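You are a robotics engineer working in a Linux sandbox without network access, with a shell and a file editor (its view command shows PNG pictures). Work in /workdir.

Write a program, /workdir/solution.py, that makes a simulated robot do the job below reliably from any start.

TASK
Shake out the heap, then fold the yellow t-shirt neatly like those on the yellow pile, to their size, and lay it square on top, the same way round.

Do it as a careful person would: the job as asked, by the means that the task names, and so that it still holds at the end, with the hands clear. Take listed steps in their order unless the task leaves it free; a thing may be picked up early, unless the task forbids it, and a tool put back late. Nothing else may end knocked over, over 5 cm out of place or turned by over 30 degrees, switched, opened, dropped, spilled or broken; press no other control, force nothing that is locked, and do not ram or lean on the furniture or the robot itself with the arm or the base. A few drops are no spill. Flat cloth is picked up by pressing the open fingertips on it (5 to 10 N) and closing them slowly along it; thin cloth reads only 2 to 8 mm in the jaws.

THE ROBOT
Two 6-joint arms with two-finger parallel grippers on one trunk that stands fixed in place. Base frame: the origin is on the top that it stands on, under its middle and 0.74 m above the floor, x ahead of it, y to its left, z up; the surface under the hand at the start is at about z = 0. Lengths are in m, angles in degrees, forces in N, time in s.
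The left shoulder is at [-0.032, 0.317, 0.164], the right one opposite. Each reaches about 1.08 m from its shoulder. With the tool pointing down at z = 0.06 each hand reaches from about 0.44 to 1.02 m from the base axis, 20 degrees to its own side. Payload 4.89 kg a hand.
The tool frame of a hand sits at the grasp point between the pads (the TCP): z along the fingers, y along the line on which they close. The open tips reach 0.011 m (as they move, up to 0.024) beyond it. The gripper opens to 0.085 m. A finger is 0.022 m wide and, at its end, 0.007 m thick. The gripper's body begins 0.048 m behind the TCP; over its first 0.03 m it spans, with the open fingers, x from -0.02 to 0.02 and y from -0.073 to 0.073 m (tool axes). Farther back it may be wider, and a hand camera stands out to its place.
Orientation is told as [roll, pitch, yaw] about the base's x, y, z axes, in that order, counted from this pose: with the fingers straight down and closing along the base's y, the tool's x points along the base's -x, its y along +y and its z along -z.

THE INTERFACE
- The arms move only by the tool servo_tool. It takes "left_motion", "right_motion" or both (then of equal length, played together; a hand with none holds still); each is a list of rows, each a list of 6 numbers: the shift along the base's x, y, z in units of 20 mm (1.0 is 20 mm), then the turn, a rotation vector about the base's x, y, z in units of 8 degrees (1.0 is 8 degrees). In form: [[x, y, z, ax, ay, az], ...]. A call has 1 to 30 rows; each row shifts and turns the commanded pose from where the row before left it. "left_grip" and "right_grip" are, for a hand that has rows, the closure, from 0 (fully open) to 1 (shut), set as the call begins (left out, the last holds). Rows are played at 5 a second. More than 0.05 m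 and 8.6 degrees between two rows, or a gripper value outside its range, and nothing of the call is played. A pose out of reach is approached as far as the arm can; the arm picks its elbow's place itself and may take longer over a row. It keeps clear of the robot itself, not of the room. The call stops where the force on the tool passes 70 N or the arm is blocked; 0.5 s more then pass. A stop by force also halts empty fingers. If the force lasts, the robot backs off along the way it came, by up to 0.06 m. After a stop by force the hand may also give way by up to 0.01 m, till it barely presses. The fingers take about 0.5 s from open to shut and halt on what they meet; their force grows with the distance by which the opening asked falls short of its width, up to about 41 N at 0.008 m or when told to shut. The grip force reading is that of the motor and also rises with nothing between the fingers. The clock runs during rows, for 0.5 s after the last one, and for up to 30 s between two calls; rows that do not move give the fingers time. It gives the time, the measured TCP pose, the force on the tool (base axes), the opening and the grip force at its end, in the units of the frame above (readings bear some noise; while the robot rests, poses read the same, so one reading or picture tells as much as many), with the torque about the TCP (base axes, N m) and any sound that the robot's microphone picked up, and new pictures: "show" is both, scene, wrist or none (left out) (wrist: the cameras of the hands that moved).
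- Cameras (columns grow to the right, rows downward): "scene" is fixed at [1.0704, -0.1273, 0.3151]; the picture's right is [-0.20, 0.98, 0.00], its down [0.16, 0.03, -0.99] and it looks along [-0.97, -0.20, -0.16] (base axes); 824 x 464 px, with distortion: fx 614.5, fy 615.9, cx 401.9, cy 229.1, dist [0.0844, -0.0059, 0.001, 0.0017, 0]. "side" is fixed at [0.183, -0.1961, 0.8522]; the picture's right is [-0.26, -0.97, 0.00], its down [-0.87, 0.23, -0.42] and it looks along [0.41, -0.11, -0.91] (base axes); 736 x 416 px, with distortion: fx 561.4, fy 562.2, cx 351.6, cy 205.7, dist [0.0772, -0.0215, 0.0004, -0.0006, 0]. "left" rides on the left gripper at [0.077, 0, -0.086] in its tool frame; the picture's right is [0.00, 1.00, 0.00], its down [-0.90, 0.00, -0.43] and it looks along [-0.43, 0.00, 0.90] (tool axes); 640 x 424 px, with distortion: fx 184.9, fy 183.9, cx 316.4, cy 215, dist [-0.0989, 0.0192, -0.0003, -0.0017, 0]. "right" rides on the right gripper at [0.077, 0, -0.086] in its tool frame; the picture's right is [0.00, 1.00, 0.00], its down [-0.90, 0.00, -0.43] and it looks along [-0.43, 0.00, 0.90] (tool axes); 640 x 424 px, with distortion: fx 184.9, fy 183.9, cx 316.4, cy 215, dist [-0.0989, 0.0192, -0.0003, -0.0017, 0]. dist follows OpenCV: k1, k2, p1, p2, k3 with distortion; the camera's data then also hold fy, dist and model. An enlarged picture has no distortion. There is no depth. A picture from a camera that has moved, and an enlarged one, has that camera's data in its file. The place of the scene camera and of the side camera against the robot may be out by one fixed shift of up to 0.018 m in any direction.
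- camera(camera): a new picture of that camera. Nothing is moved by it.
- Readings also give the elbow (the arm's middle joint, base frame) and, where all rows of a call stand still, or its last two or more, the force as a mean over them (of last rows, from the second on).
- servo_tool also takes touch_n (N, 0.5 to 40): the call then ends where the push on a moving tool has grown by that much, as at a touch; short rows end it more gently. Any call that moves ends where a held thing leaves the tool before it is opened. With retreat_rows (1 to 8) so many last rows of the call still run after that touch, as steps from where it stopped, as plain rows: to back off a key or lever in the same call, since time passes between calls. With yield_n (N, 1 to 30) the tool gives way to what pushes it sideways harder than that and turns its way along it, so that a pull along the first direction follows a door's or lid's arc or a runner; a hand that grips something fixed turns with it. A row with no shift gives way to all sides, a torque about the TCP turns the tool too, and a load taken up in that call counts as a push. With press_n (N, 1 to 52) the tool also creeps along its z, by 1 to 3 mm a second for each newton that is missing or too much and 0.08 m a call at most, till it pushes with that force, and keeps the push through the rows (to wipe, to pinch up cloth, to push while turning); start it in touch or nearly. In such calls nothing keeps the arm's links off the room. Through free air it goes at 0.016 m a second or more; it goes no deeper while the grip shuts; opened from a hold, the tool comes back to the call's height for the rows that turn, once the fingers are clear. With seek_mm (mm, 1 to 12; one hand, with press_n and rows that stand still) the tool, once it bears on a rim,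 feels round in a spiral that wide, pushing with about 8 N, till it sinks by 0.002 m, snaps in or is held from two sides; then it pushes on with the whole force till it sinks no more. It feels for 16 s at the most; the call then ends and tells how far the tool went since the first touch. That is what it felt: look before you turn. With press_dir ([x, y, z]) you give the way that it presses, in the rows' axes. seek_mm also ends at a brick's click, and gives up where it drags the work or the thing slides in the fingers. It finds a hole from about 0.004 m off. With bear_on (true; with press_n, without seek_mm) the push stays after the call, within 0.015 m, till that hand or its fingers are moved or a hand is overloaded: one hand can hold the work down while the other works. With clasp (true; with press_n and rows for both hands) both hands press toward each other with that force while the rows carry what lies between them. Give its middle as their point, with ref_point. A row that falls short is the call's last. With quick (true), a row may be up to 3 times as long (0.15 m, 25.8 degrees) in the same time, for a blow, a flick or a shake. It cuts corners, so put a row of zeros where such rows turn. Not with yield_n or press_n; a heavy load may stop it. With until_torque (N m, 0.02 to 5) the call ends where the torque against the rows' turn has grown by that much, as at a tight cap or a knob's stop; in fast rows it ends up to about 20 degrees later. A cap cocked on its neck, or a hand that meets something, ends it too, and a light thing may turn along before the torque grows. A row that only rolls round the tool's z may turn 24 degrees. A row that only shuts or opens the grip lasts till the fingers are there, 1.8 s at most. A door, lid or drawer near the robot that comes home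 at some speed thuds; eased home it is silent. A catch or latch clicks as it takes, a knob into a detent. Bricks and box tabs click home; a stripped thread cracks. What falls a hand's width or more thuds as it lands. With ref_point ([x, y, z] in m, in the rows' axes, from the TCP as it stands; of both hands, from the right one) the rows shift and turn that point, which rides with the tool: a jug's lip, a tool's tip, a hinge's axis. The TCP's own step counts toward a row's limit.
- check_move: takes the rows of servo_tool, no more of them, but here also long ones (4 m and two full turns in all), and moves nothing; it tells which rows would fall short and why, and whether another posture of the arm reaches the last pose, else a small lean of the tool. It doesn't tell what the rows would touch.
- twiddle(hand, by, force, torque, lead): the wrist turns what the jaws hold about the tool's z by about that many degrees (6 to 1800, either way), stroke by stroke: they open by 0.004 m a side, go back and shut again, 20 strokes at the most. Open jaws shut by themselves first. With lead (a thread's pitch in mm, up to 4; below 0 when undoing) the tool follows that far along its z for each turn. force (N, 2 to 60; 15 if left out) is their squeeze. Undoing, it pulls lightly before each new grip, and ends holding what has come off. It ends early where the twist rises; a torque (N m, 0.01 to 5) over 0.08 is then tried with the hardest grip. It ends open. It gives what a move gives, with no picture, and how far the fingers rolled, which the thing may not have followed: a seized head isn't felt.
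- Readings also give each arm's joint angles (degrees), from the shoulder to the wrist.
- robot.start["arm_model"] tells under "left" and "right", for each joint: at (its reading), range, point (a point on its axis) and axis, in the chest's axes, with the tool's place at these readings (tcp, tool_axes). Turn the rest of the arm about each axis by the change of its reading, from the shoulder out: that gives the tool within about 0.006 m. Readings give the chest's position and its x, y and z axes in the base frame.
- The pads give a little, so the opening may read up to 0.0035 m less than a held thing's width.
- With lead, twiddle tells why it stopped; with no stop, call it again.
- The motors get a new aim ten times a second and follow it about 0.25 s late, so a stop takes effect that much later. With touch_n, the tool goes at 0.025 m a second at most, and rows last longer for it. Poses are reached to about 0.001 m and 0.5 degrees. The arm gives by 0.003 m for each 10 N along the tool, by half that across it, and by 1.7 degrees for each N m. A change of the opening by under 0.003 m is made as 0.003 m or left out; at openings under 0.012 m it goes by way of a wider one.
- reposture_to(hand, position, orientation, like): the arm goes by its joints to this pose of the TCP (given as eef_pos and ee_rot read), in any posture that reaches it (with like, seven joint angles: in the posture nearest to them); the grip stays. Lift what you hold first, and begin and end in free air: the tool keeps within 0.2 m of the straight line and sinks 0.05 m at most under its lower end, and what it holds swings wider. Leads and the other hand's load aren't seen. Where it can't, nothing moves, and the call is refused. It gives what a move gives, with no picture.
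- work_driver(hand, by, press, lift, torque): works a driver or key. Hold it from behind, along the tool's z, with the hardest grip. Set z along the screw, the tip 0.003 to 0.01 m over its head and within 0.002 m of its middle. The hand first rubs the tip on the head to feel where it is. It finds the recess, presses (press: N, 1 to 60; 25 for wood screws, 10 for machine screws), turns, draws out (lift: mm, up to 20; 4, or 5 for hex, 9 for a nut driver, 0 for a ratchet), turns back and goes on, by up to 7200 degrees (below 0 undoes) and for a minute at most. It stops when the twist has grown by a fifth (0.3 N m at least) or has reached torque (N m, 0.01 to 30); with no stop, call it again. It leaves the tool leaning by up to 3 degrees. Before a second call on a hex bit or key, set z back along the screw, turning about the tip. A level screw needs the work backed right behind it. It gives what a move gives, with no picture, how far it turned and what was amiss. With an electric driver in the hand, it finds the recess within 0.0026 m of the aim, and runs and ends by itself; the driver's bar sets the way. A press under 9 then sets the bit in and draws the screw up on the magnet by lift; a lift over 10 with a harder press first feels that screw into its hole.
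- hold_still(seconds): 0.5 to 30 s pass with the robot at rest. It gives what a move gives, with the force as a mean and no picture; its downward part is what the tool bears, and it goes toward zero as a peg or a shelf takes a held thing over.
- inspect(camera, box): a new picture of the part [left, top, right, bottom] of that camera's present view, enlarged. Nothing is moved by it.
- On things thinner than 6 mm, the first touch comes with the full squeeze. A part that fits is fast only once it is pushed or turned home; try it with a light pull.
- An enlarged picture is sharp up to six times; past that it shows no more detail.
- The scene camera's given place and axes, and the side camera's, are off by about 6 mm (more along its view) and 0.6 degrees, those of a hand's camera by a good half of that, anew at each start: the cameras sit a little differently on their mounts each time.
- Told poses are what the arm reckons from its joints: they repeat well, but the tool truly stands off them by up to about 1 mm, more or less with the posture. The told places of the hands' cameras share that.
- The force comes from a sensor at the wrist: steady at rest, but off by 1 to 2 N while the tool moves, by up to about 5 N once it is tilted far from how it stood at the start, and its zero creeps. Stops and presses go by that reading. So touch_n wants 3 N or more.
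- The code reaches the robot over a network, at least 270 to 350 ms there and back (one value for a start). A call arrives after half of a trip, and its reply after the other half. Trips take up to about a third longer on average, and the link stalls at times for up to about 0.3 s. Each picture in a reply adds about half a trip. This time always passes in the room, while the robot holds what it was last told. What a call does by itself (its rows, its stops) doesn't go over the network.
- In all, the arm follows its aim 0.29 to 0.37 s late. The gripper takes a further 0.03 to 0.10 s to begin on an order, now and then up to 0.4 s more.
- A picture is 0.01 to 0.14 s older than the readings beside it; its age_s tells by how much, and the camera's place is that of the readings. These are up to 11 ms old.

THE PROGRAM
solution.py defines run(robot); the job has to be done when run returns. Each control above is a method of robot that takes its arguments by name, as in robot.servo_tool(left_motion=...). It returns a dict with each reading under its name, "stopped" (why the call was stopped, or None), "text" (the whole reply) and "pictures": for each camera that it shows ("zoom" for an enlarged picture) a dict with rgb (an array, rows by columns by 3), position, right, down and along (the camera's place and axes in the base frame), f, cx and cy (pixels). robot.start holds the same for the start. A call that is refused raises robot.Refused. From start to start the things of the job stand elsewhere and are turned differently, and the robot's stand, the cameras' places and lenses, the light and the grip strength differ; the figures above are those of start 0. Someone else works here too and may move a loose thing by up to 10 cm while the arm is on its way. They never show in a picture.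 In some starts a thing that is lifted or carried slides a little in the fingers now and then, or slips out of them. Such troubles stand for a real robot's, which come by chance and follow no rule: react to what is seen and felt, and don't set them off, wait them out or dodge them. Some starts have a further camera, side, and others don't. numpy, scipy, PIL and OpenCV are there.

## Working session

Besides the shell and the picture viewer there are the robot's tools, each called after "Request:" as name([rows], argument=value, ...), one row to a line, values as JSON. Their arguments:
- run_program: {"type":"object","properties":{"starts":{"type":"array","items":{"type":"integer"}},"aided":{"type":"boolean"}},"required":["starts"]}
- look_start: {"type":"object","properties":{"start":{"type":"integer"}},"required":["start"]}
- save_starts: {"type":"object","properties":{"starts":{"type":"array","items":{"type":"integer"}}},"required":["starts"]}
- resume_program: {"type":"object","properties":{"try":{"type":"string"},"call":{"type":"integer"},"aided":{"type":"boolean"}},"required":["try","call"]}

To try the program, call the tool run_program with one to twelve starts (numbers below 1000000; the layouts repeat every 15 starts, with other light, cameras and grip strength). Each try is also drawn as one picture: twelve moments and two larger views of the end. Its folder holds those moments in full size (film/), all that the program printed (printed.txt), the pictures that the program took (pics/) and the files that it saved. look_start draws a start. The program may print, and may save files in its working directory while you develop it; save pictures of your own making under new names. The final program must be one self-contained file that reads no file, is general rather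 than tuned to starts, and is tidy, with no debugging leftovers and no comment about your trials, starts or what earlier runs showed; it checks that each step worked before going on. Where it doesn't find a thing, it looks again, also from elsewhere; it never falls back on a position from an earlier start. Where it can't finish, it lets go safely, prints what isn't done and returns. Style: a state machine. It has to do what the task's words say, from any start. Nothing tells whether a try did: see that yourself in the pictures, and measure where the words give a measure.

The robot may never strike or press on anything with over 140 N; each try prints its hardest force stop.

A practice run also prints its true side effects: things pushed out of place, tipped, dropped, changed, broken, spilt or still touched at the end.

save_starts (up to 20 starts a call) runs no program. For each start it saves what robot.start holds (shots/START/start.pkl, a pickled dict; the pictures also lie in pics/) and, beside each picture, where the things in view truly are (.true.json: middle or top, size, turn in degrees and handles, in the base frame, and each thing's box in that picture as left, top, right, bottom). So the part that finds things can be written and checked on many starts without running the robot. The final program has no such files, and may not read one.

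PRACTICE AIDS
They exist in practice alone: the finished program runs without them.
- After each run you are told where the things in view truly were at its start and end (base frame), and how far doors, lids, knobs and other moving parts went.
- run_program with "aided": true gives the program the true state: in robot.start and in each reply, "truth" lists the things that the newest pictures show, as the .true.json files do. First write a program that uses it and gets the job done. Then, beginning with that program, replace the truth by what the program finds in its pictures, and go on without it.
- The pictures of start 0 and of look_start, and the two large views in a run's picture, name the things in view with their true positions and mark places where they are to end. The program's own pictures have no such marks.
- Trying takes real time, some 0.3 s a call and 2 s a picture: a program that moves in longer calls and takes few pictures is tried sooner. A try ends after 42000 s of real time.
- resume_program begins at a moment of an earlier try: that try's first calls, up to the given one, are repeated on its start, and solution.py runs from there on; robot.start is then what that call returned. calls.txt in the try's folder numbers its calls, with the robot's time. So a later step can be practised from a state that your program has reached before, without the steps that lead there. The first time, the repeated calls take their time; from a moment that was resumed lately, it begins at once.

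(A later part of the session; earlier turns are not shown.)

Request:
run_program(starts=[240,255,270,285,232,247,211,226,227,198,203,208], aided=true)

```text
start 240: the program ran to its end; ended at 501 s after 154 calls; force stops 0; side effects: none; picture: runs/028_start240/film.png
truly, at the start (base frame, m): yellow t-shirt middle [0.493, -0.418, 0.032], its own corners (two of the hem, then the upper outer ends) [[0.456, -0.348, 0.002], [0.493, -0.41, 0.001], [0.424, -0.504, 0.001], [0.54, -0.336, 0.001]], the middle of its top edge [0.507, -0.504, 0.005], 21% lying open; folded yellow t-shirt middle [0.188, 0.1, 0.031], turned 132.0 degrees; folded yellow t-shirt middle [0.181, 0.093, 0.01], turned 129.0 degrees
truly, at the end (base frame, m): yellow t-shirt middle [0.372, -0.266, 0.006], its own corners (two of the hem, then the upper outer ends) [[0.54, -0.063, 0.009], [0.61, -0.358, 0.002], [0.362, -0.478, 0.005], [0.276, -0.119, 0.031]], the middle of its top edge [0.301, -0.291, 0.009], 78% lying open; folded yellow t-shirt middle [0.181, 0.093, 0.01], turned 129.0 degrees; folded yellow t-shirt middle [0.188, 0.1, 0.031], turned 132.0 degrees
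SPREAD: the left arm fell short
SPREAD: the left arm fell short
SPREAD: the left arm fell short
time cap

start 255: the program ran to its end; ended at 501 s after 154 calls; force stops 0; side effects: tee is still touched; picture: runs/028_start255/film.png
truly, at the start (base frame, m): yellow t-shirt middle [0.493, -0.418, 0.032], its own corners (two of the hem, then the upper outer ends) [[0.456, -0.348, 0.002], [0.493, -0.41, 0.001], [0.424, -0.504, 0.001], [0.54, -0.336, 0.001]], the middle of its top edge [0.507, -0.504, 0.005], 21% lying open; folded yellow t-shirt middle [0.188, 0.1, 0.031], turned 132.0 degrees; folded yellow t-shirt middle [0.181, 0.093, 0.01], turned 129.0 degrees
truly, at the end (base frame, m): yellow t-shirt middle [0.447, -0.234, 0.014], its own corners (two of the hem, then the upper outer ends) [[0.398, -0.085, 0.019], [0.314, -0.208, 0.002], [0.479, -0.416, 0.003], [0.438, -0.255, 0.001]], the middle of its top edge [0.575, -0.358, 0.018], 37% lying open; folded yellow t-shirt middle [0.181, 0.093, 0.01], turned 129.0 degrees; folded yellow t-shirt middle [0.188, 0.1, 0.031], turned 132.0 degrees
time cap

start 270: the program ran to its end; ended at 390 s after 123 calls; force stops 0; side effects: none; picture: runs/028_start270/film.png
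truly, at the start (base frame, m): yellow t-shirt middle [0.493, -0.418, 0.032], its own corners (two of the hem, then the upper outer ends) [[0.456, -0.348, 0.002], [0.493, -0.41, 0.001], [0.424, -0.504, 0.001], [0.54, -0.336, 0.001]], the middle of its top edge [0.507, -0.504, 0.005], 21% lying open; light switch rocker middle [0.399, -0.944, 0.453], turned to 7.0 degrees (shut -7.0, open 7.0); folded yellow t-shirt middle [0.188, 0.1, 0.031], turned 132.0 degrees; folded yellow t-shirt middle [0.181, 0.093, 0.01], turned 129.0 degrees
truly, at the end (base frame, m): yellow t-shirt middle [0.216, 0.102, 0.057], its own corners (two of the hem, then the upper outer ends) [[0.18, 0.005, 0.048], [0.319, 0.051, 0.002], [0.191, 0.125, 0.048], [0.2, 0.084, 0.043]], the middle of its top edge [0.101, 0.038, 0.043], 30% lying open; folded yellow t-shirt middle [0.188, 0.1, 0.031], turned 132.0 degrees; folded yellow t-shirt middle [0.181, 0.093, 0.01], turned 129.0 degrees
truly, parts that move: light switch rocker turns from -7 (shut) to 7 (open) degrees: 7 at the start, 7 to 7 on the way, 7 at the end
The shirt is folded and lies on the pile.

start 285: the program ran to its end; ended at 501 s after 173 calls; force stops 0; side effects: none; picture: runs/028_start285/film.png
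truly, at the start (base frame, m): yellow t-shirt middle [0.493, -0.418, 0.032], its own corners (two of the hem, then the upper outer ends) [[0.456, -0.348, 0.002], [0.493, -0.41, 0.001], [0.424, -0.504, 0.001], [0.54, -0.336, 0.001]], the middle of its top edge [0.507, -0.504, 0.005], 21% lying open
truly, at the end (base frame, m): yellow t-shirt middle [0.573, -0.245, 0.014], its own corners (two of the hem, then the upper outer ends) [[0.608, -0.453, 0.002], [0.472, -0.219, 0.002], [0.524, -0.117, 0.001], [0.543, -0.349, 0.001]], the middle of its top edge [0.575, -0.173, 0.012], 33% lying open; folded yellow t-shirt middle [0.188, 0.1, 0.031], turned 132.0 degrees; folded yellow t-shirt middle [0.181, 0.093, 0.01], turned 129.0 degrees
SPREAD: the left arm fell short
FLATTEN: stopped in row 8 (right hand): the arm was blocked; the commanded pose is now the measured one
FLATTEN: stopped in row 8 (right hand): the arm was blocked; the commanded pose is now the measured one
FLATTEN: stopped in row 11 (right hand): the arm was blocked; the commanded pose is now the measured one
FLATTEN: stopped in row 8 (right hand): the arm was blocked; the commanded pose is now the measured one
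FLATTEN: stopped in row 8 (right hand): the arm was blocked; the commanded pose is now the measured one
FLATTEN: stopped in row 9 (right hand): the arm was blocked; the commanded pose is now the measured one
SPREAD: the left arm fell short
FLATTEN: stopped in row 10 (right hand): the arm was blocked; the commanded pose is now the measured one
FLATTEN: stopped in row 26 (right hand): the arm was blocked; the commanded pose is now the measured one
FLATTEN: stopped in row 11 (right hand): the arm was blocked (forearm on something outside); the commanded pose is now the measured one
FLATTEN: stopped in row 19 (right hand): the arm was blocked (forearm on something outside); the commanded pose is now the measured one
time cap

start 232: the program ran to its end; ended at 254 s after 81 calls; force stops 0; side effects: none; picture: runs/028_start232/film.png
truly, at the start (base frame, m): yellow t-shirt middle [0.292, 0.421, 0.032], its own corners (two of the hem, then the upper outer ends) [[0.296, 0.342, 0.001], [0.288, 0.414, 0.001], [0.39, 0.471, 0.001], [0.215, 0.366, 0.001]], the middle of its top edge [0.314, 0.505, 0.005], 21% lying open
truly, at the end (base frame, m): yellow t-shirt middle [0.019, -0.177, 0.056], its own corners (two of the hem, then the upper outer ends) [[0.115, -0.161, 0.058], [0.108, -0.233, 0.051], [0.011, -0.208, 0.049], [0.034, -0.135, 0.066]], the middle of its top edge [0.118, -0.199, 0.049], 27% lying open; folded yellow t-shirt middle [0.024, -0.176, 0.031], turned -103.0 degrees
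The shirt is folded and lies on the pile.

start 247: the program ran to its end; ended at 264 s after 82 calls; force stops 0; side effects: none; picture: runs/028_start247/film.png
truly, at the start (base frame, m): yellow t-shirt middle [0.292, 0.421, 0.032], its own corners (two of the hem, then the upper outer ends) [[0.296, 0.342, 0.001], [0.288, 0.414, 0.001], [0.39, 0.471, 0.001], [0.215, 0.366, 0.001]], the middle of its top edge [0.314, 0.505, 0.005], 21% lying open; light switch rocker middle [0.636, 0.7, 0.453], turned to 7.0 degrees (shut -7.0, open 7.0)
truly, at the end (base frame, m): yellow t-shirt middle [0.021, -0.184, 0.058], its own corners (two of the hem, then the upper outer ends) [[0.104, -0.152, 0.05], [0.102, -0.228, 0.053], [0.033, -0.177, 0.058], [0.051, -0.123, 0.056]], the middle of its top edge [0.121, -0.197, 0.043], 25% lying open; folded yellow t-shirt middle [0.024, -0.176, 0.031], turned -103.0 degrees; folded yellow t-shirt middle [0.034, -0.177, 0.01], turned -105.0 degrees
truly, parts that move: light switch rocker turns from -7 (shut) to 7 (open) degrees: 7 at the start, 7 to 7 on the way, 7 at the end
The shirt is folded and lies on the pile.

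start 211: the program ran to its end; ended at 229 s after 79 calls; force stops 0; side effects: none; picture: runs/028_start211/film.png
truly, at the start (base frame, m): yellow t-shirt middle [0.282, 0.352, 0.032], its own corners (two of the hem, then the upper outer ends) [[0.301, 0.275, 0.001], [0.28, 0.345, 0.001], [0.37, 0.419, 0.001], [0.217, 0.284, 0.001]], the middle of its top edge [0.289, 0.439, 0.005], 21% lying open
truly, at the end (base frame, m): yellow t-shirt middle [0.149, -0.225, 0.055], its own corners (two of the hem, then the upper outer ends) [[0.244, -0.216, 0.057], [0.207, -0.282, 0.051], [0.159, -0.249, 0.058], [0.167, -0.194, 0.051]], the middle of its top edge [0.253, -0.249, 0.043], 28% lying open; folded yellow t-shirt middle [0.154, -0.226, 0.031], turned -109.0 degrees; folded yellow t-shirt middle [0.164, -0.223, 0.01], turned -112.0 degrees
The shirt is folded and lies on the pile.

start 226: the program ran to its end; ended at 237 s after 80 calls; force stops 0; side effects: none; picture: runs/028_start226/film.png
truly, at the start (base frame, m): yellow t-shirt middle [0.282, 0.352, 0.032], its own corners (two of the hem, then the upper outer ends) [[0.301, 0.275, 0.001], [0.28, 0.345, 0.001], [0.37, 0.419, 0.001], [0.217, 0.284, 0.001]], the middle of its top edge [0.289, 0.439, 0.005], 21% lying open
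truly, at the end (base frame, m): yellow t-shirt middle [0.152, -0.219, 0.056], its own corners (two of the hem, then the upper outer ends) [[0.243, -0.219, 0.051], [0.212, -0.283, 0.049], [0.182, -0.238, 0.053], [0.181, -0.166, 0.051]], the middle of its top edge [0.242, -0.247, 0.046], 26% lying open; folded yellow t-shirt middle [0.154, -0.226, 0.031], turned -109.0 degrees; folded yellow t-shirt middle [0.164, -0.223, 0.01], turned -112.0 degrees
The shirt is folded and lies on the pile.

start 227: the program ran to its end; ended at 236 s after 79 calls; force stops 0; side effects: tee is still touched; picture: runs/028_start227/film.png
truly, at the start (base frame, m): yellow t-shirt middle [0.26, 0.381, 0.032], its own corners (two of the hem, then the upper outer ends) [[0.277, 0.303, 0.001], [0.258, 0.373, 0.001], [0.351, 0.444, 0.001], [0.192, 0.315, 0.001]], the middle of its top edge [0.271, 0.467, 0.005], 21% lying open; light switch rocker middle [0.736, 0.65, 0.453], turned to 7.0 degrees (shut -7.0, open 7.0)
truly, at the end (base frame, m): yellow t-shirt middle [0.113, -0.233, 0.055], its own corners (two of the hem, then the upper outer ends) [[0.208, -0.197, 0.05], [0.19, -0.303, 0.055], [0.114, -0.29, 0.049], [0.136, -0.19, 0.055]], the middle of its top edge [0.219, -0.253, 0.043], 28% lying open; folded yellow t-shirt middle [0.12, -0.236, 0.031], turned -96.0 degrees; folded yellow t-shirt middle [0.13, -0.239, 0.01], turned -99.0 degrees
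truly, parts that move: light switch rocker turns from -7 (shut) to 7 (open) degrees: 7 at the start, 7 to 7 on the way, 7 at the end
The shirt is folded and lies on the pile.

start 198: the program ran to its end; ended at 258 s after 91 calls; force stops 0; side effects: none; picture: runs/028_start198/film.png
truly, at the start (base frame, m): yellow t-shirt middle [0.276, 0.382, 0.032], its own corners (two of the hem, then the upper outer ends) [[0.272, 0.303, 0.001], [0.272, 0.376, 0.001], [0.38, 0.42, 0.001], [0.193, 0.336, 0.001]], the middle of its top edge [0.308, 0.463, 0.005], 21% lying open; folded yellow t-shirt middle [0.135, -0.177, 0.031], turned -88.0 degrees
truly, at the end (base frame, m): yellow t-shirt middle [0.114, -0.176, 0.054], its own corners (two of the hem, then the upper outer ends) [[0.195, -0.128, 0.053], [0.207, -0.199, 0.053], [0.137, -0.169, 0.055], [0.147, -0.203, 0.05]], the middle of its top edge [0.222, -0.18, 0.043], 28% lying open; folded yellow t-shirt middle [0.135, -0.177, 0.031], turned -88.0 degrees; folded yellow t-shirt middle [0.145, -0.172, 0.01], turned -90.0 degrees
The shirt is folded and lies on the pile.

start 203: the program ran to its end; ended at 218 s after 82 calls; force stops 0; side effects: none; picture: runs/028_start203/film.png
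truly, at the start (base frame, m): yellow t-shirt middle [0.275, 0.373, 0.032], its own corners (two of the hem, then the upper outer ends) [[0.29, 0.295, 0.001], [0.273, 0.366, 0.001], [0.367, 0.435, 0.001], [0.206, 0.308, 0.001]], the middle of its top edge [0.287, 0.459, 0.005], 21% lying open; folded yellow t-shirt middle [0.138, -0.187, 0.031], turned -87.0 degrees; folded yellow t-shirt middle [0.149, -0.182, 0.01], turned -90.0 degrees
truly, at the end (base frame, m): yellow t-shirt middle [0.115, -0.188, 0.056], its own corners (two of the hem, then the upper outer ends) [[0.196, -0.148, 0.056], [0.199, -0.236, 0.048], [0.117, -0.245, 0.06], [0.127, -0.15, 0.052]], the middle of its top edge [0.213, -0.184, 0.044], 27% lying open; folded yellow t-shirt middle [0.138, -0.187, 0.031], turned -87.0 degrees; folded yellow t-shirt middle [0.149, -0.182, 0.01], turned -90.0 degrees
The shirt is folded and lies on the pile.

start 208: the program ran to its end; ended at 221 s after 81 calls; force stops 0; side effects: none; picture: runs/028_start208/film.png
truly, at the start (base frame, m): yellow t-shirt middle [0.39, 0.416, 0.032], its own corners (two of the hem, then the upper outer ends) [[0.405, 0.338, 0.001], [0.388, 0.409, 0.001], [0.482, 0.477, 0.001], [0.321, 0.351, 0.001]], the middle of its top edge [0.402, 0.502, 0.005], 20% lying open; folded yellow t-shirt middle [0.146, -0.188, 0.031], turned -106.0 degrees; folded yellow t-shirt middle [0.155, -0.188, 0.01], turned -108.0 degrees
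truly, at the end (base frame, m): yellow t-shirt middle [0.134, -0.182, 0.055], its own corners (two of the hem, then the upper outer ends) [[0.204, -0.17, 0.055], [0.198, -0.243, 0.05], [0.15, -0.181, 0.064], [0.151, -0.132, 0.051]], the middle of its top edge [0.245, -0.203, 0.052], 28% lying open; folded yellow t-shirt middle [0.146, -0.188, 0.031], turned -106.0 degrees; folded yellow t-shirt middle [0.155, -0.188, 0.01], turned -108.0 degrees
The shirt is folded and lies on the pile.
```

```bash
cd /workdir; python tools/m12.py view/c28.png 028_start{232,247,211,226,227,198,203,208,270,240,255}; for s in 240 255 270 285; do echo "--- $s"; grep -v "TRUTH\|^#\|rehearse\|^site\|floor\|left behind\|collar" runs/028_start$s/log.txt | cut -c1-170 | sed -n '2,200p'; done
```

```text
--- 240
edges [(45, 0.388, False), (135, 0.696, True), (-135, 0.404, True), (-45, 0.788, False)]
print [0.2181, 0.1246, 0.0324, 0.0002, 0.0013, 0.0036, 0.0092] 28 0.0009
pile [0.1881, 0.0978] 42.2737 0.1783 0.2192 0.0324
chosen [0.6501, -0.2043] -167.7263
== SHAKE 35.3
== SPREAD 90.1
line [0.3771, -0.0431] [0.4251, -0.4731] 0.4327
   TEXT ['left hand out of reach, approached as far as the arm can: row 8 (row 8: the arm would meet the other arm; short by 0.015 m and 0.0 degrees)']
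!! TROUBLE Trouble('the left arm fell short')
== SPREAD 121.4
line [0.3684, -0.014] [0.4204, -0.472] 0.4609
   TEXT ['left hand out of reach, approached as far as the arm can: row 9 (row 9: the arm would meet the other arm; short by 0.013 m and 0.0 degrees)']
!! TROUBLE Trouble('the left arm fell short')
== SPREAD 153.6
line [0.3758, -0.0126] [0.4218, -0.4766] 0.4663
   TEXT ['left hand out of reach, approached as far as the arm can: row 9 (row 9: the arm would meet the other arm; short by 0.012 m and 0.0 degrees)']
!! TROUBLE Trouble('the left arm fell short')
== SHAKE 188.8
pile again (array([0.1885, 0.0988]), 42.1, 0.178, 0.218)
== SPREAD 222.5
line [0.3871, -0.0231] [0.4671, -0.4911] 0.4748
== FLATTEN 252.1
see 0.0056 0.0036 0.0543 0.2394 0.0 0.0 12.3294 -19.7531
hold shoulders False [0.4558, -0.5401] 102.3015 0.0205
== FLATTEN 297.0
see 0.0076 0.0039 0.0592 0.2383 0.0 0.0 138.3158 106.2698
hold shoulders False [0.6501, -0.2043] -167.7263 0.0569
== FLATTEN 332.9
see 0.0085 0.0055 0.0556 0.2278 0.0 0.0 -135.2039 -166.5071
== SHAKE 335.7
pile again (array([0.1881, 0.0982]), 42.0, 0.179, 0.218)
== SPREAD 363.3
line [0.3971, -0.0291] [0.5011, -0.4871] 0.4697
== FLATTEN 391.0
see 0.0029 0.012 0.0977 0.3099 0.0 0.0 -170.2112 -162.9236
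hold hem False [0.6501, -0.2043] -167.7263 0.0441
== FLATTEN 425.3
see 0.0021 0.0016 0.0051 0.4404 0.307 1.13 -168.311 -169.2857
hold shoulders True [0.4528, -0.5407] 101.494 0.0059
== FLATTEN 464.3
see 0.0061 0.0085 -0.1357 0.0362 0.0 0.0 -78.6623 115.84
hold hem False [0.6501, -0.2043] -167.7263 0.1304
--- 255
edges [(46, 0.392, False), (136, 0.704, True), (-135, 0.4, True), (-44, 0.792, False)]
print [0.2177, 0.1253, 0.0324, -0.0013, 0.0025, 0.0021, 0.0025] 28 0.001
pile [0.1889, 0.0996] 41.6335 0.1762 0.2154 0.0324
chosen [0.6606, -0.2066] -168.3665
== SHAKE 33.8
== SPREAD 87.5
line [0.3891, -0.041] [0.4011, -0.441] 0.4002
== FLATTEN 117.9
see 0.0089 0.0021 0.0508 0.2841 0.122 0.0 11.5733 -28.3428
== SHAKE 120.9
pile again (array([0.188 , 0.0999]), 42.3, 0.176, 0.216)
== SPREAD 148.3
line [0.3811, -0.047] [0.4531, -0.503] 0.4616
== FLATTEN 178.3
see 0.0105 0.0012 -0.029 0.2938 0.128 0.2733 9.7811 46.6289
hold shoulders False [0.5347, -0.4678] 119.1312 0.0071
== FLATTEN 213.8
see 0.0014 0.0028 -0.016 0.4279 0.305 1.055 118.1014 119.227
hold shoulders True [0.6606, -0.2066] -168.3665 0.0287
== FLATTEN 254.4
see 0.0019 0.0096 0.0155 0.3679 0.0 0.0 -165.9365 -173.4061
hold hem False [0.6606, -0.2066] -168.3665 0.0205
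== FLATTEN 291.0
see 0.0023 0.0049 0.0093 0.4143 0.297 0.0 -168.3186 -166.8657
== FOLD_SIDES 296.6
   sides 0.4077 [(0.147, 0.155), (0.149, 0.232), (0.141, 0.196), (0.144, 0.167), (0.148, 0.168), (0.144, 0.151)]
   marks 1 [[0.1069, 0.134, 0.0928], [0.3877, 0.132, 0.1078]]
== FOLD_SIDES 313.0
   sides 0.409 [(0.099, 0.151), (0.087, 0.226), (0.086, 0.2), (0.104, 0.161), (0.111, 0.159), (0.109, 0.146)]
   marks -1 [[0.1218, 0.209, 0.1066], [0.389, 0.134, 0.0806]]
== FOLD_SIDES 328.3
   sides 0.4107 [(0.105, 0.095), (0.09, 0.093), (0.086, 0.091), (0.102, 0.089), (0.107, 0.082), (0.104, 0.073)]
== FOLD_HALF 333.9
== STACK 356.0
   packet 0.2313 [0.187, 0.181, 0.182, 0.189, 0.194] 0.8868
pile again (array([0.1884, 0.0994]), 41.8, 0.176, 0.216)
== CHECK 398.8
   gape 32.0
   check [0.0027, 0.0029, 0.0477, 0.032] -0.005 0.1451 0.1473 0.7368 1.0183
== SHAKE 403.0
== SPREAD 436.2
line [0.4011, -0.041] [0.5611, -0.385] 0.3794
== FLATTEN 467.3
see 0.0074 0.0087 -0.0668 0.2579 0.1 0.4483 10.1866 -66.6258
== SHAKE 470.3
pile again (array([0.1882, 0.0996]), 42.0, 0.176, 0.216)
--- 270
edges [(46, 0.392, False), (136, 0.708, True), (-135, 0.412, True), (-44, 0.792, False)]
print [0.2193, 0.1248, 0.0344, -0.0006, 0.0053, -0.0017, 0.0022] 28 0.0009
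pile [0.1896, 0.0984] 41.4965 0.1809 0.221 0.0344
chosen [0.6607, -0.2071] -168.5035
== SHAKE 39.4
== SPREAD 96.2
line [0.3931, -0.041] [0.4671, -0.467] 0.4324
== FLATTEN 123.8
see 0.0081 0.0074 0.0228 0.2776 0.118 0.0 12.7381 -31.4808
== SHAKE 129.4
pile again (array([0.189 , 0.0987]), 42.1, 0.181, 0.221)
== SPREAD 157.2
line [0.3931, -0.035] [0.4451, -0.503] 0.4709
== FLATTEN 187.1
see 0.0079 0.0024 -0.0506 0.3047 0.115 0.075 10.4198 45.1608
hold shoulders False [0.532, -0.4693] 118.3286 0.0068
== FLATTEN 219.4
see 0.0013 0.0036 -0.0197 0.4328 0.304 1.0533 118.4316 118.7555
hold shoulders True [0.6607, -0.2071] -168.5035 0.0275
== FLATTEN 251.1
see 0.0015 0.0077 0.2235 0.1882 0.0 0.0 -169.63 -88.2479
hold hem False [0.6607, -0.2071] -168.5035 0.0418
== FLATTEN 282.6
see 0.0022 0.0025 -0.0041 0.4369 0.314 0.0 -168.9002 -170.9552
== FOLD_SIDES 286.5
   sides 0.435 [(0.152, 0.133), (0.211, 0.223), (0.2, 0.211), (0.16, 0.16), (0.158, 0.158), (0.157, 0.157)]
   marks 1 [[0.1189, 0.198, 0.1014], [0.415, 0.139, 0.1104]]
== FOLD_SIDES 300.4
   sides 0.4353 [(0.085, 0.136), (0.088, 0.228), (0.09, 0.211), (0.097, 0.155), (0.101, 0.152), (0.108, 0.145)]
   marks -1 [[0.1134, 0.208, 0.1088], [0.4153, 0.13, 0.0888]]
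== FOLD_SIDES 316.5
   sides 0.4363 [(0.086, 0.108), (0.087, 0.108), (0.087, 0.105), (0.088, 0.108), (0.087, 0.109), (0.088, 0.101)]
== FOLD_HALF 321.9
== STACK 340.7
   packet 0.2403 [0.19, 0.188, 0.193, 0.193, 0.196] 0.9102
pile again (array([0.1891, 0.0985]), 41.8, 0.181, 0.222)
== CHECK 385.0
   gape 0.0
   check [-0.006, -0.0036, 0.0139, 0.0106] -0.0148 0.1408 0.1508 0.8853 1.0683
--- 285
edges [(46, 0.4, False), (136, 0.696, True), (-135, 0.484, True), (-44, 0.804, False)]
print [0.2177, 0.1263, 0.0344, 0.002, 0.0029, -0.0035, -0.0081] 19 0.0004
pile [0.1876, 0.0974] 42.2737 0.1838 0.2259 0.0344
chosen [0.6701, -0.2043] -167.7263
== SHAKE 33.8
== SPREAD 102.4
line [0.3971, -0.0371] [0.4891, -0.4711] 0.4436
   TEXT ['left hand out of reach, approached as far as the arm can: row 9 (row 9: the arm would meet the other arm; short by 0.007 m and 2.0 degrees)']
!! TROUBLE Trouble('the left arm fell short')
== SPREAD 130.4
line [0.3952, 0.0005] [0.4792, -0.4715] 0.4794
== FLATTEN 161.0
see 0.0083 0.0025 0.042 0.2934 0.111 0.0 14.8633 -31.3573
hold shoulders False [0.3344, -0.482] 80.4582 0.0038
!! TROUBLE Trouble('stopped in row 8 (right hand): the arm was blocked; the commanded pose is now the measured one')
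== FLATTEN 170.3
see 0.0081 0.0024 0.0423 0.2938 0.11 0.0 14.9106 -31.5461
hold shoulders False [0.334, -0.482] 80.3638 0.0038
!! TROUBLE Trouble('stopped in row 8 (right hand): the arm was blocked; the commanded pose is now the measured one')
== FLATTEN 177.0
see 0.0086 0.0025 0.044 0.2958 0.108 0.0 14.8732 -31.5272
hold shoulders False [0.334, -0.482] 80.3732 0.0038
!! TROUBLE Trouble('stopped in row 11 (right hand): the arm was blocked; the commanded pose is now the measured one')
== SHAKE 184.9
pile again (array([0.1873, 0.1005]), 42.1, 0.182, 0.223)
== SPREAD 208.4
line [0.4051, -0.0271] [0.4971, -0.4811] 0.4632
== FLATTEN 236.8
see 0.0018 0.011 -0.0054 0.4256 0.248 0.0 129.6144 109.7704
hold hem False [0.6701, -0.2043] -167.7263 0.0062
!! TROUBLE Trouble('stopped in row 8 (right hand): the arm was blocked; the commanded pose is now the measured one')
== FLATTEN 246.2
see 0.0017 0.0111 -0.0064 0.4255 0.247 0.0 129.6491 109.7982
hold hem False [0.6701, -0.2043] -167.7263 0.0062
!! TROUBLE Trouble('stopped in row 8 (right hand): the arm was blocked; the commanded pose is now the measured one')
== FLATTEN 253.6
see 0.0017 0.0114 -0.0067 0.4255 0.247 0.0 129.6276 109.4519
hold hem False [0.6701, -0.2043] -167.7263 0.0062
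!! TROUBLE Trouble('stopped in row 9 (right hand): the arm was blocked; the commanded pose is now the measured one')
== SHAKE 260.9
pile again (array([0.1877, 0.1007]), 42.3, 0.182, 0.223)
== SPREAD 284.5
line [0.3991, -0.0271] [0.4351, -0.4691] 0.4435
   TEXT ['left hand out of reach, approached as far as the arm can: row 9 (row 9: the arm would meet the other arm; short by 0.007 m and 2.0 degrees)']
!! TROUBLE Trouble('the left arm fell short')
== SPREAD 314.3
line [0.3968, -0.002] [0.4108, -0.472] 0.4702
== FLATTEN 347.2
see 0.0032 0.0083 -0.2699 0.2539 0.146 0.0 -97.9604 -153.3426
hold hem False [0.6701, -0.2043] -167.7263 0.016
== FLATTEN 380.9
see 0.003 0.0059 -0.1306 0.3951 0.306 0.0 -169.2862 160.8092
hold hem False [0.6701, -0.2043] -167.7263 0.0151
!! TROUBLE Trouble('stopped in row 10 (right hand): the arm was blocked; the commanded pose is now the measured one')
== FLATTEN 392.2
see 0.0031 0.0061 -0.1295 0.3954 0.305 0.0 -169.33 161.1032
hold hem False [0.6701, -0.2043] -167.7263 0.0151
!! TROUBLE Trouble('stopped in row 26 (right hand): the arm was blocked; the commanded pose is now the measured one')
== FLATTEN 402.3
see 0.003 0.0061 -0.1296 0.3956 0.305 0.0 -169.2589 161.0348
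hold hem False [0.6701, -0.2043] -167.7263 0.0151
!! TROUBLE Trouble('stopped in row 11 (right hand): the arm was blocked (forearm on something outside); the commanded pose is now the measured one')
== SHAKE 412.5
pile again (array([0.1874, 0.1003]), 42.3, 0.182, 0.224)
== SPREAD 436.7
line [0.4031, -0.0371] [0.5031, -0.4711] 0.4454
== FLATTEN 463.1
see 0.0059 0.0066 0.0447 0.2126 0.0 0.0 14.0454 40.0322
hold hem False [0.3511, -0.0406] -76.8405 0.0071
!! TROUBLE Trouble('stopped in row 19 (right hand): the arm was blocked (forearm on something outside); the commanded pose is now the measured one')
== FLATTEN 492.9
see 0.0075 0.0066 0.0418 0.1601 0.0 0.0 -2.0701 21.4636
== SHAKE 495.8
pile again (array([0.1876, 0.1006]), 42.3, 0.182, 0.223)
```

View /workdir/view/c28.png

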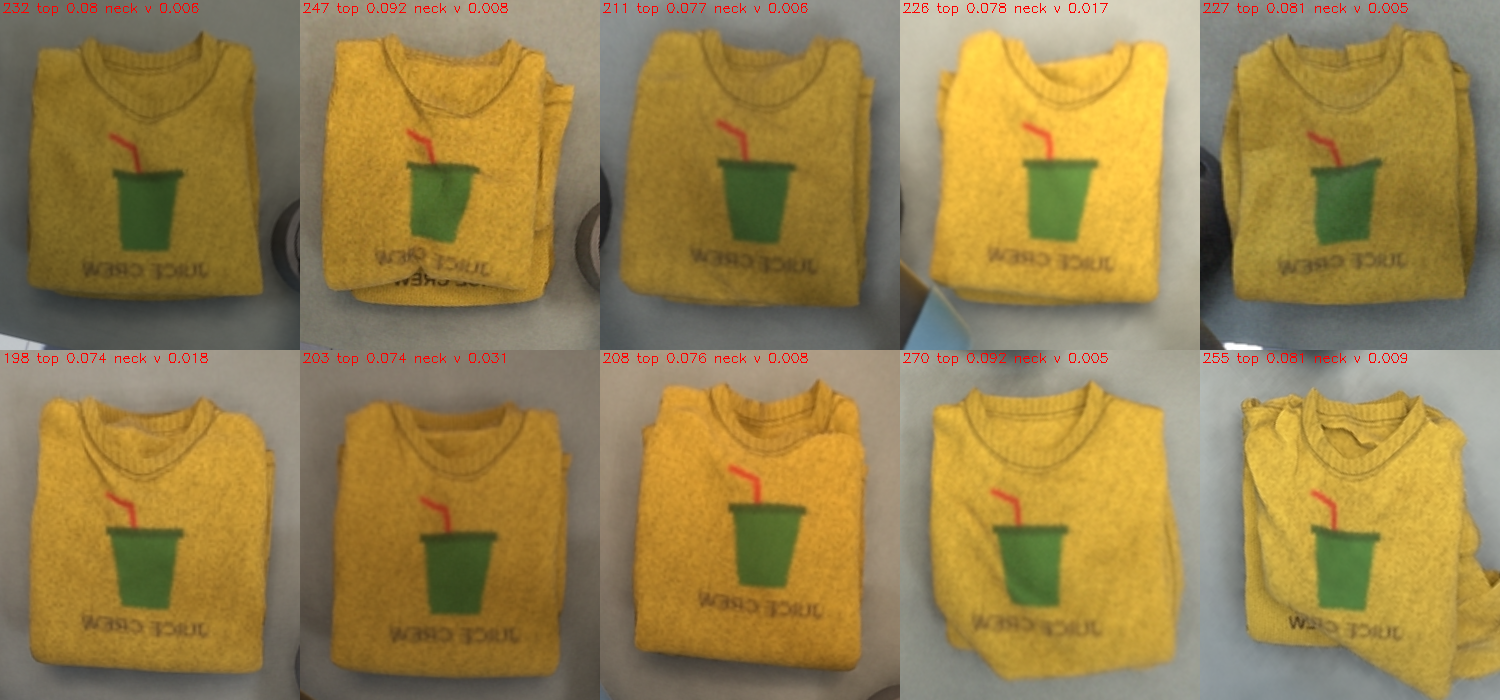

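View /workdir/runs/028_start227/film.png

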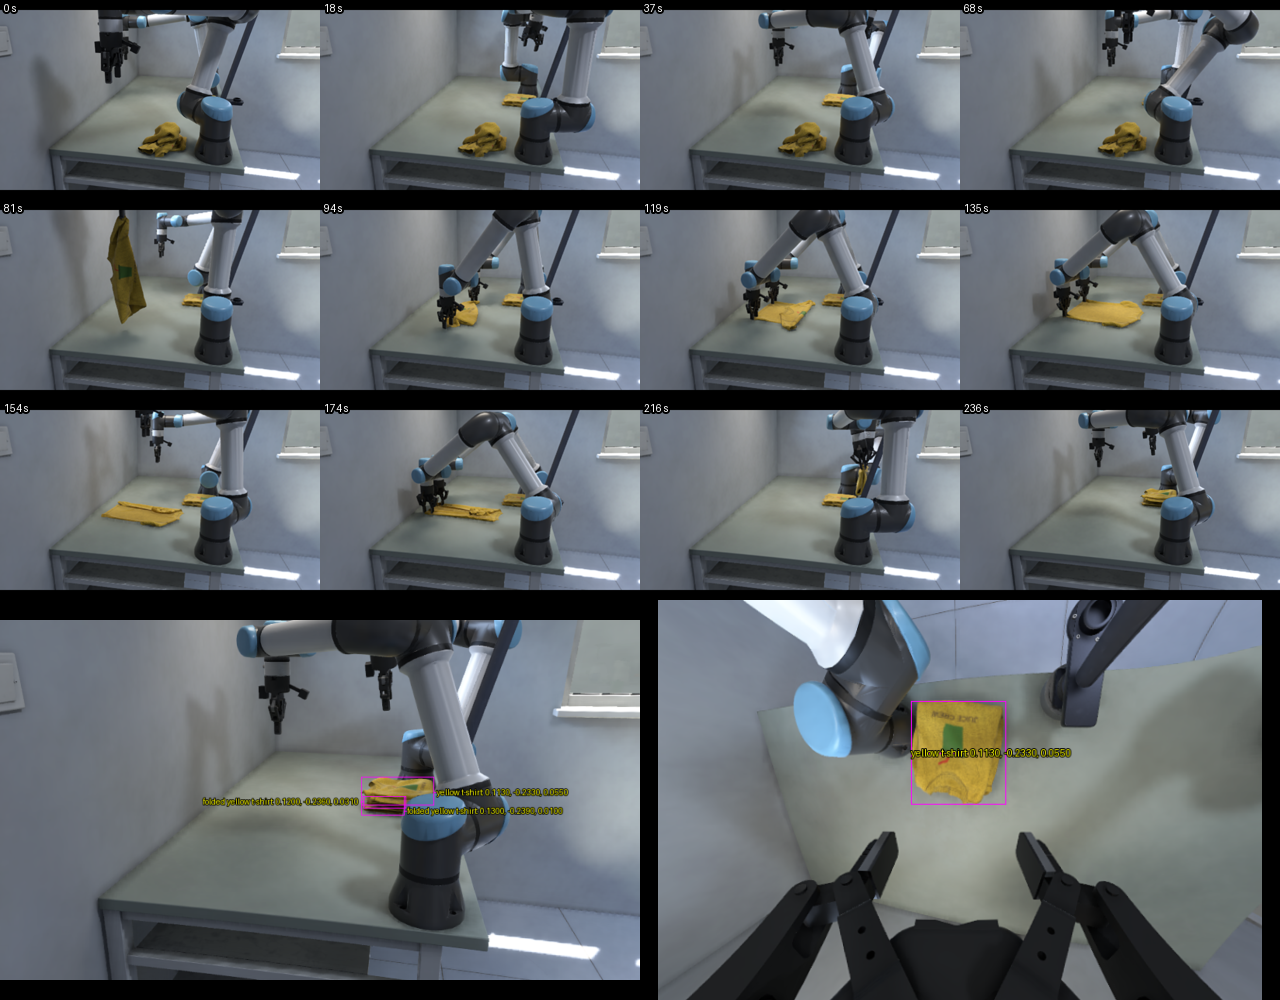

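```bash
cd /workdir; for d in 028_start227 027_start197 027_start212 028_start211 028_start226; do echo $d; grep -v "TRUTH" runs/$d/log.txt | tail -9 | grep "^#.* t=" | tail -2 | cut -c1-200; grep "TRUTH.*'yellow t-shirt'" runs/$d/log.txt | tail -1 | cut -c1-330; done; ls runs/028_start227/film; python - <<'E'
from PIL import Image
import glob
a=Image.open(sorted(glob.glob('/workdir/runs/028_start227/pics/*_zoom.png'))[-1]); b=Image.open(sorted(glob.glob('/workdir/runs/027_start197/pics/*_zoom.png'))[-1]); print(a.size)
im=Image.new('RGB',(a.width*2,a.height)); im.paste(a,(0,0)); im.paste(b,(a.width,0)); im.save('/workdir/view/t227.png')
E
```

```text
028_start227
#77 t=229.1  l=[0.204,-0.157,0.133] [-39,-38,-71] w=0.0 F=[0,0,-1] r=[0.19,-0.28,0.137] [33,26,99] w=0.0 F=[-1,-2,0]
#78 t=235.2  l=[0.499,-0.099,0.279] [0,0,0] w=0.0 F=[0,0,0] r=[0.174,-0.153,0.357] [-14,7,-3] w=0.0848 F=[0,0,0]
   TRUTH {'name': 'yellow t-shirt','centre': [0.113,-0.233,0.055],'corners': [[0.01,-0.307,0.052],[0.194,-0.335,0.049],[0.231,-0.17,0.062],[0.029,-0.13,0.05]],'top_z': 0.081,'own_corners': [[0.208,-0.197,0.05],[0.19,-0.303,0.055],[0.114,-0.29,0.049],[0.136,-0.19,0.055]],'lies_open': 0.28,'neck': [0.219,-0.253,0.043]}
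027_start197
#81 t=250.6  l=[0.42,0.299,0.279] [0,0,0] w=0.0 F=[-1,-1,0] r=[0.273,-0.25,0.139] [0,45,-6] w=0.0452 F=[-1,2,0]
#82 t=252.7  l=[0.42,0.299,0.279] [0,0,0] w=0.0 F=[-1,-1,1] r=[0.174,-0.152,0.356] [-13,7,-2] w=0.0853 F=[1,-1,-1]
   TRUTH {'name': 'yellow t-shirt','centre': [0.108,-0.236,0.057],'corners': [[0.004,-0.315,0.055],[0.207,-0.327,0.057],[0.224,-0.163,0.055],[0.023,-0.139,0.061]],'top_z': 0.082,'own_corners': [[0.187,-0.206,0.051],[0.183,-0.273,0.05],[0.115,-0.289,0.058],[0.117,-0.199,0.05]],'lies_open': 0.25,'neck': [0.2,-0.248,0.048]}
027_start212
#87 t=260.5  l=[0.497,-0.099,0.278] [1,0,0] w=0.0 F=[-1,0,0] r=[0.174,-0.153,0.356] [-14,7,-2] w=0.0853 F=[0,-1,2]
#89 t=264.1  l=[0.417,0.301,0.278] [0,0,0] w=0.0 F=[0,0,1] r=[0.418,-0.301,0.279] [-1,0,0] w=0.0853 F=[0,0,0]
   TRUTH {'name': 'yellow t-shirt','centre': [0.108,-0.233,0.055],'corners': [[0.004,-0.313,0.055],[0.203,-0.321,0.062],[0.215,-0.154,0.052],[0.031,-0.141,0.065]],'top_z': 0.086,'own_corners': [[0.2,-0.21,0.052],[0.18,-0.265,0.055],[0.102,-0.271,0.052],[0.157,-0.178,0.052]],'lies_open': 0.26,'neck': [0.215,-0.237,0.057]}
028_start211
#77 t=224.9  l=[0.25,-0.167,0.138] [-17,-27,-97] w=0.0 F=[1,1,0] r=[0.203,-0.306,0.138] [17,27,83] w=0.0 F=[0,0,0]
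#78 t=228.5  l=[0.499,-0.1,0.278] [0,0,0] w=0.0 F=[-1,0,1] r=[0.209,-0.143,0.356] [-14,7,-3] w=0.0851 F=[0,0,0]
   TRUTH {'name': 'yellow t-shirt','centre': [0.149,-0.225,0.055],'corners': [[0.033,-0.287,0.051],[0.235,-0.331,0.054],[0.277,-0.174,0.054],[0.083,-0.108,0.059]],'top_z': 0.077,'own_corners': [[0.244,-0.216,0.057],[0.207,-0.282,0.051],[0.159,-0.249,0.058],[0.167,-0.194,0.051]],'lies_open': 0.28,'neck': [0.253,-0.249,0.043]}
028_start226
#78 t=230.2  l=[0.25,-0.168,0.137] [-17,-27,-97] w=0.0 F=[1,1,-1] r=[0.208,-0.31,0.134] [33,25,87] w=0.0 F=[-1,2,-2]
#79 t=236.6  l=[0.498,-0.098,0.28] [0,0,0] w=0.0 F=[0,1,0] r=[0.159,-0.23,0.361] [0,0,-45] w=0.0852 F=[1,0,-1]
   TRUTH {'name': 'yellow t-shirt','centre': [0.152,-0.219,0.056],'corners': [[0.038,-0.283,0.055],[0.233,-0.327,0.053],[0.282,-0.169,0.054],[0.088,-0.108,0.053]],'top_z': 0.078,'own_corners': [[0.243,-0.219,0.051],[0.212,-0.283,0.049],[0.182,-0.238,0.053],[0.181,-0.166,0.051]],'lies_open': 0.26,'neck': [0.242,-0.247,0.046]}
00_0s.png
01_18s.png
02_37s.png
03_68s.png
04_81s.png
05_94s.png
06_119s.png
07_135s.png
08_154s.png
09_174s.png
10_216s.png
11_236s.png
(640, 422)
```

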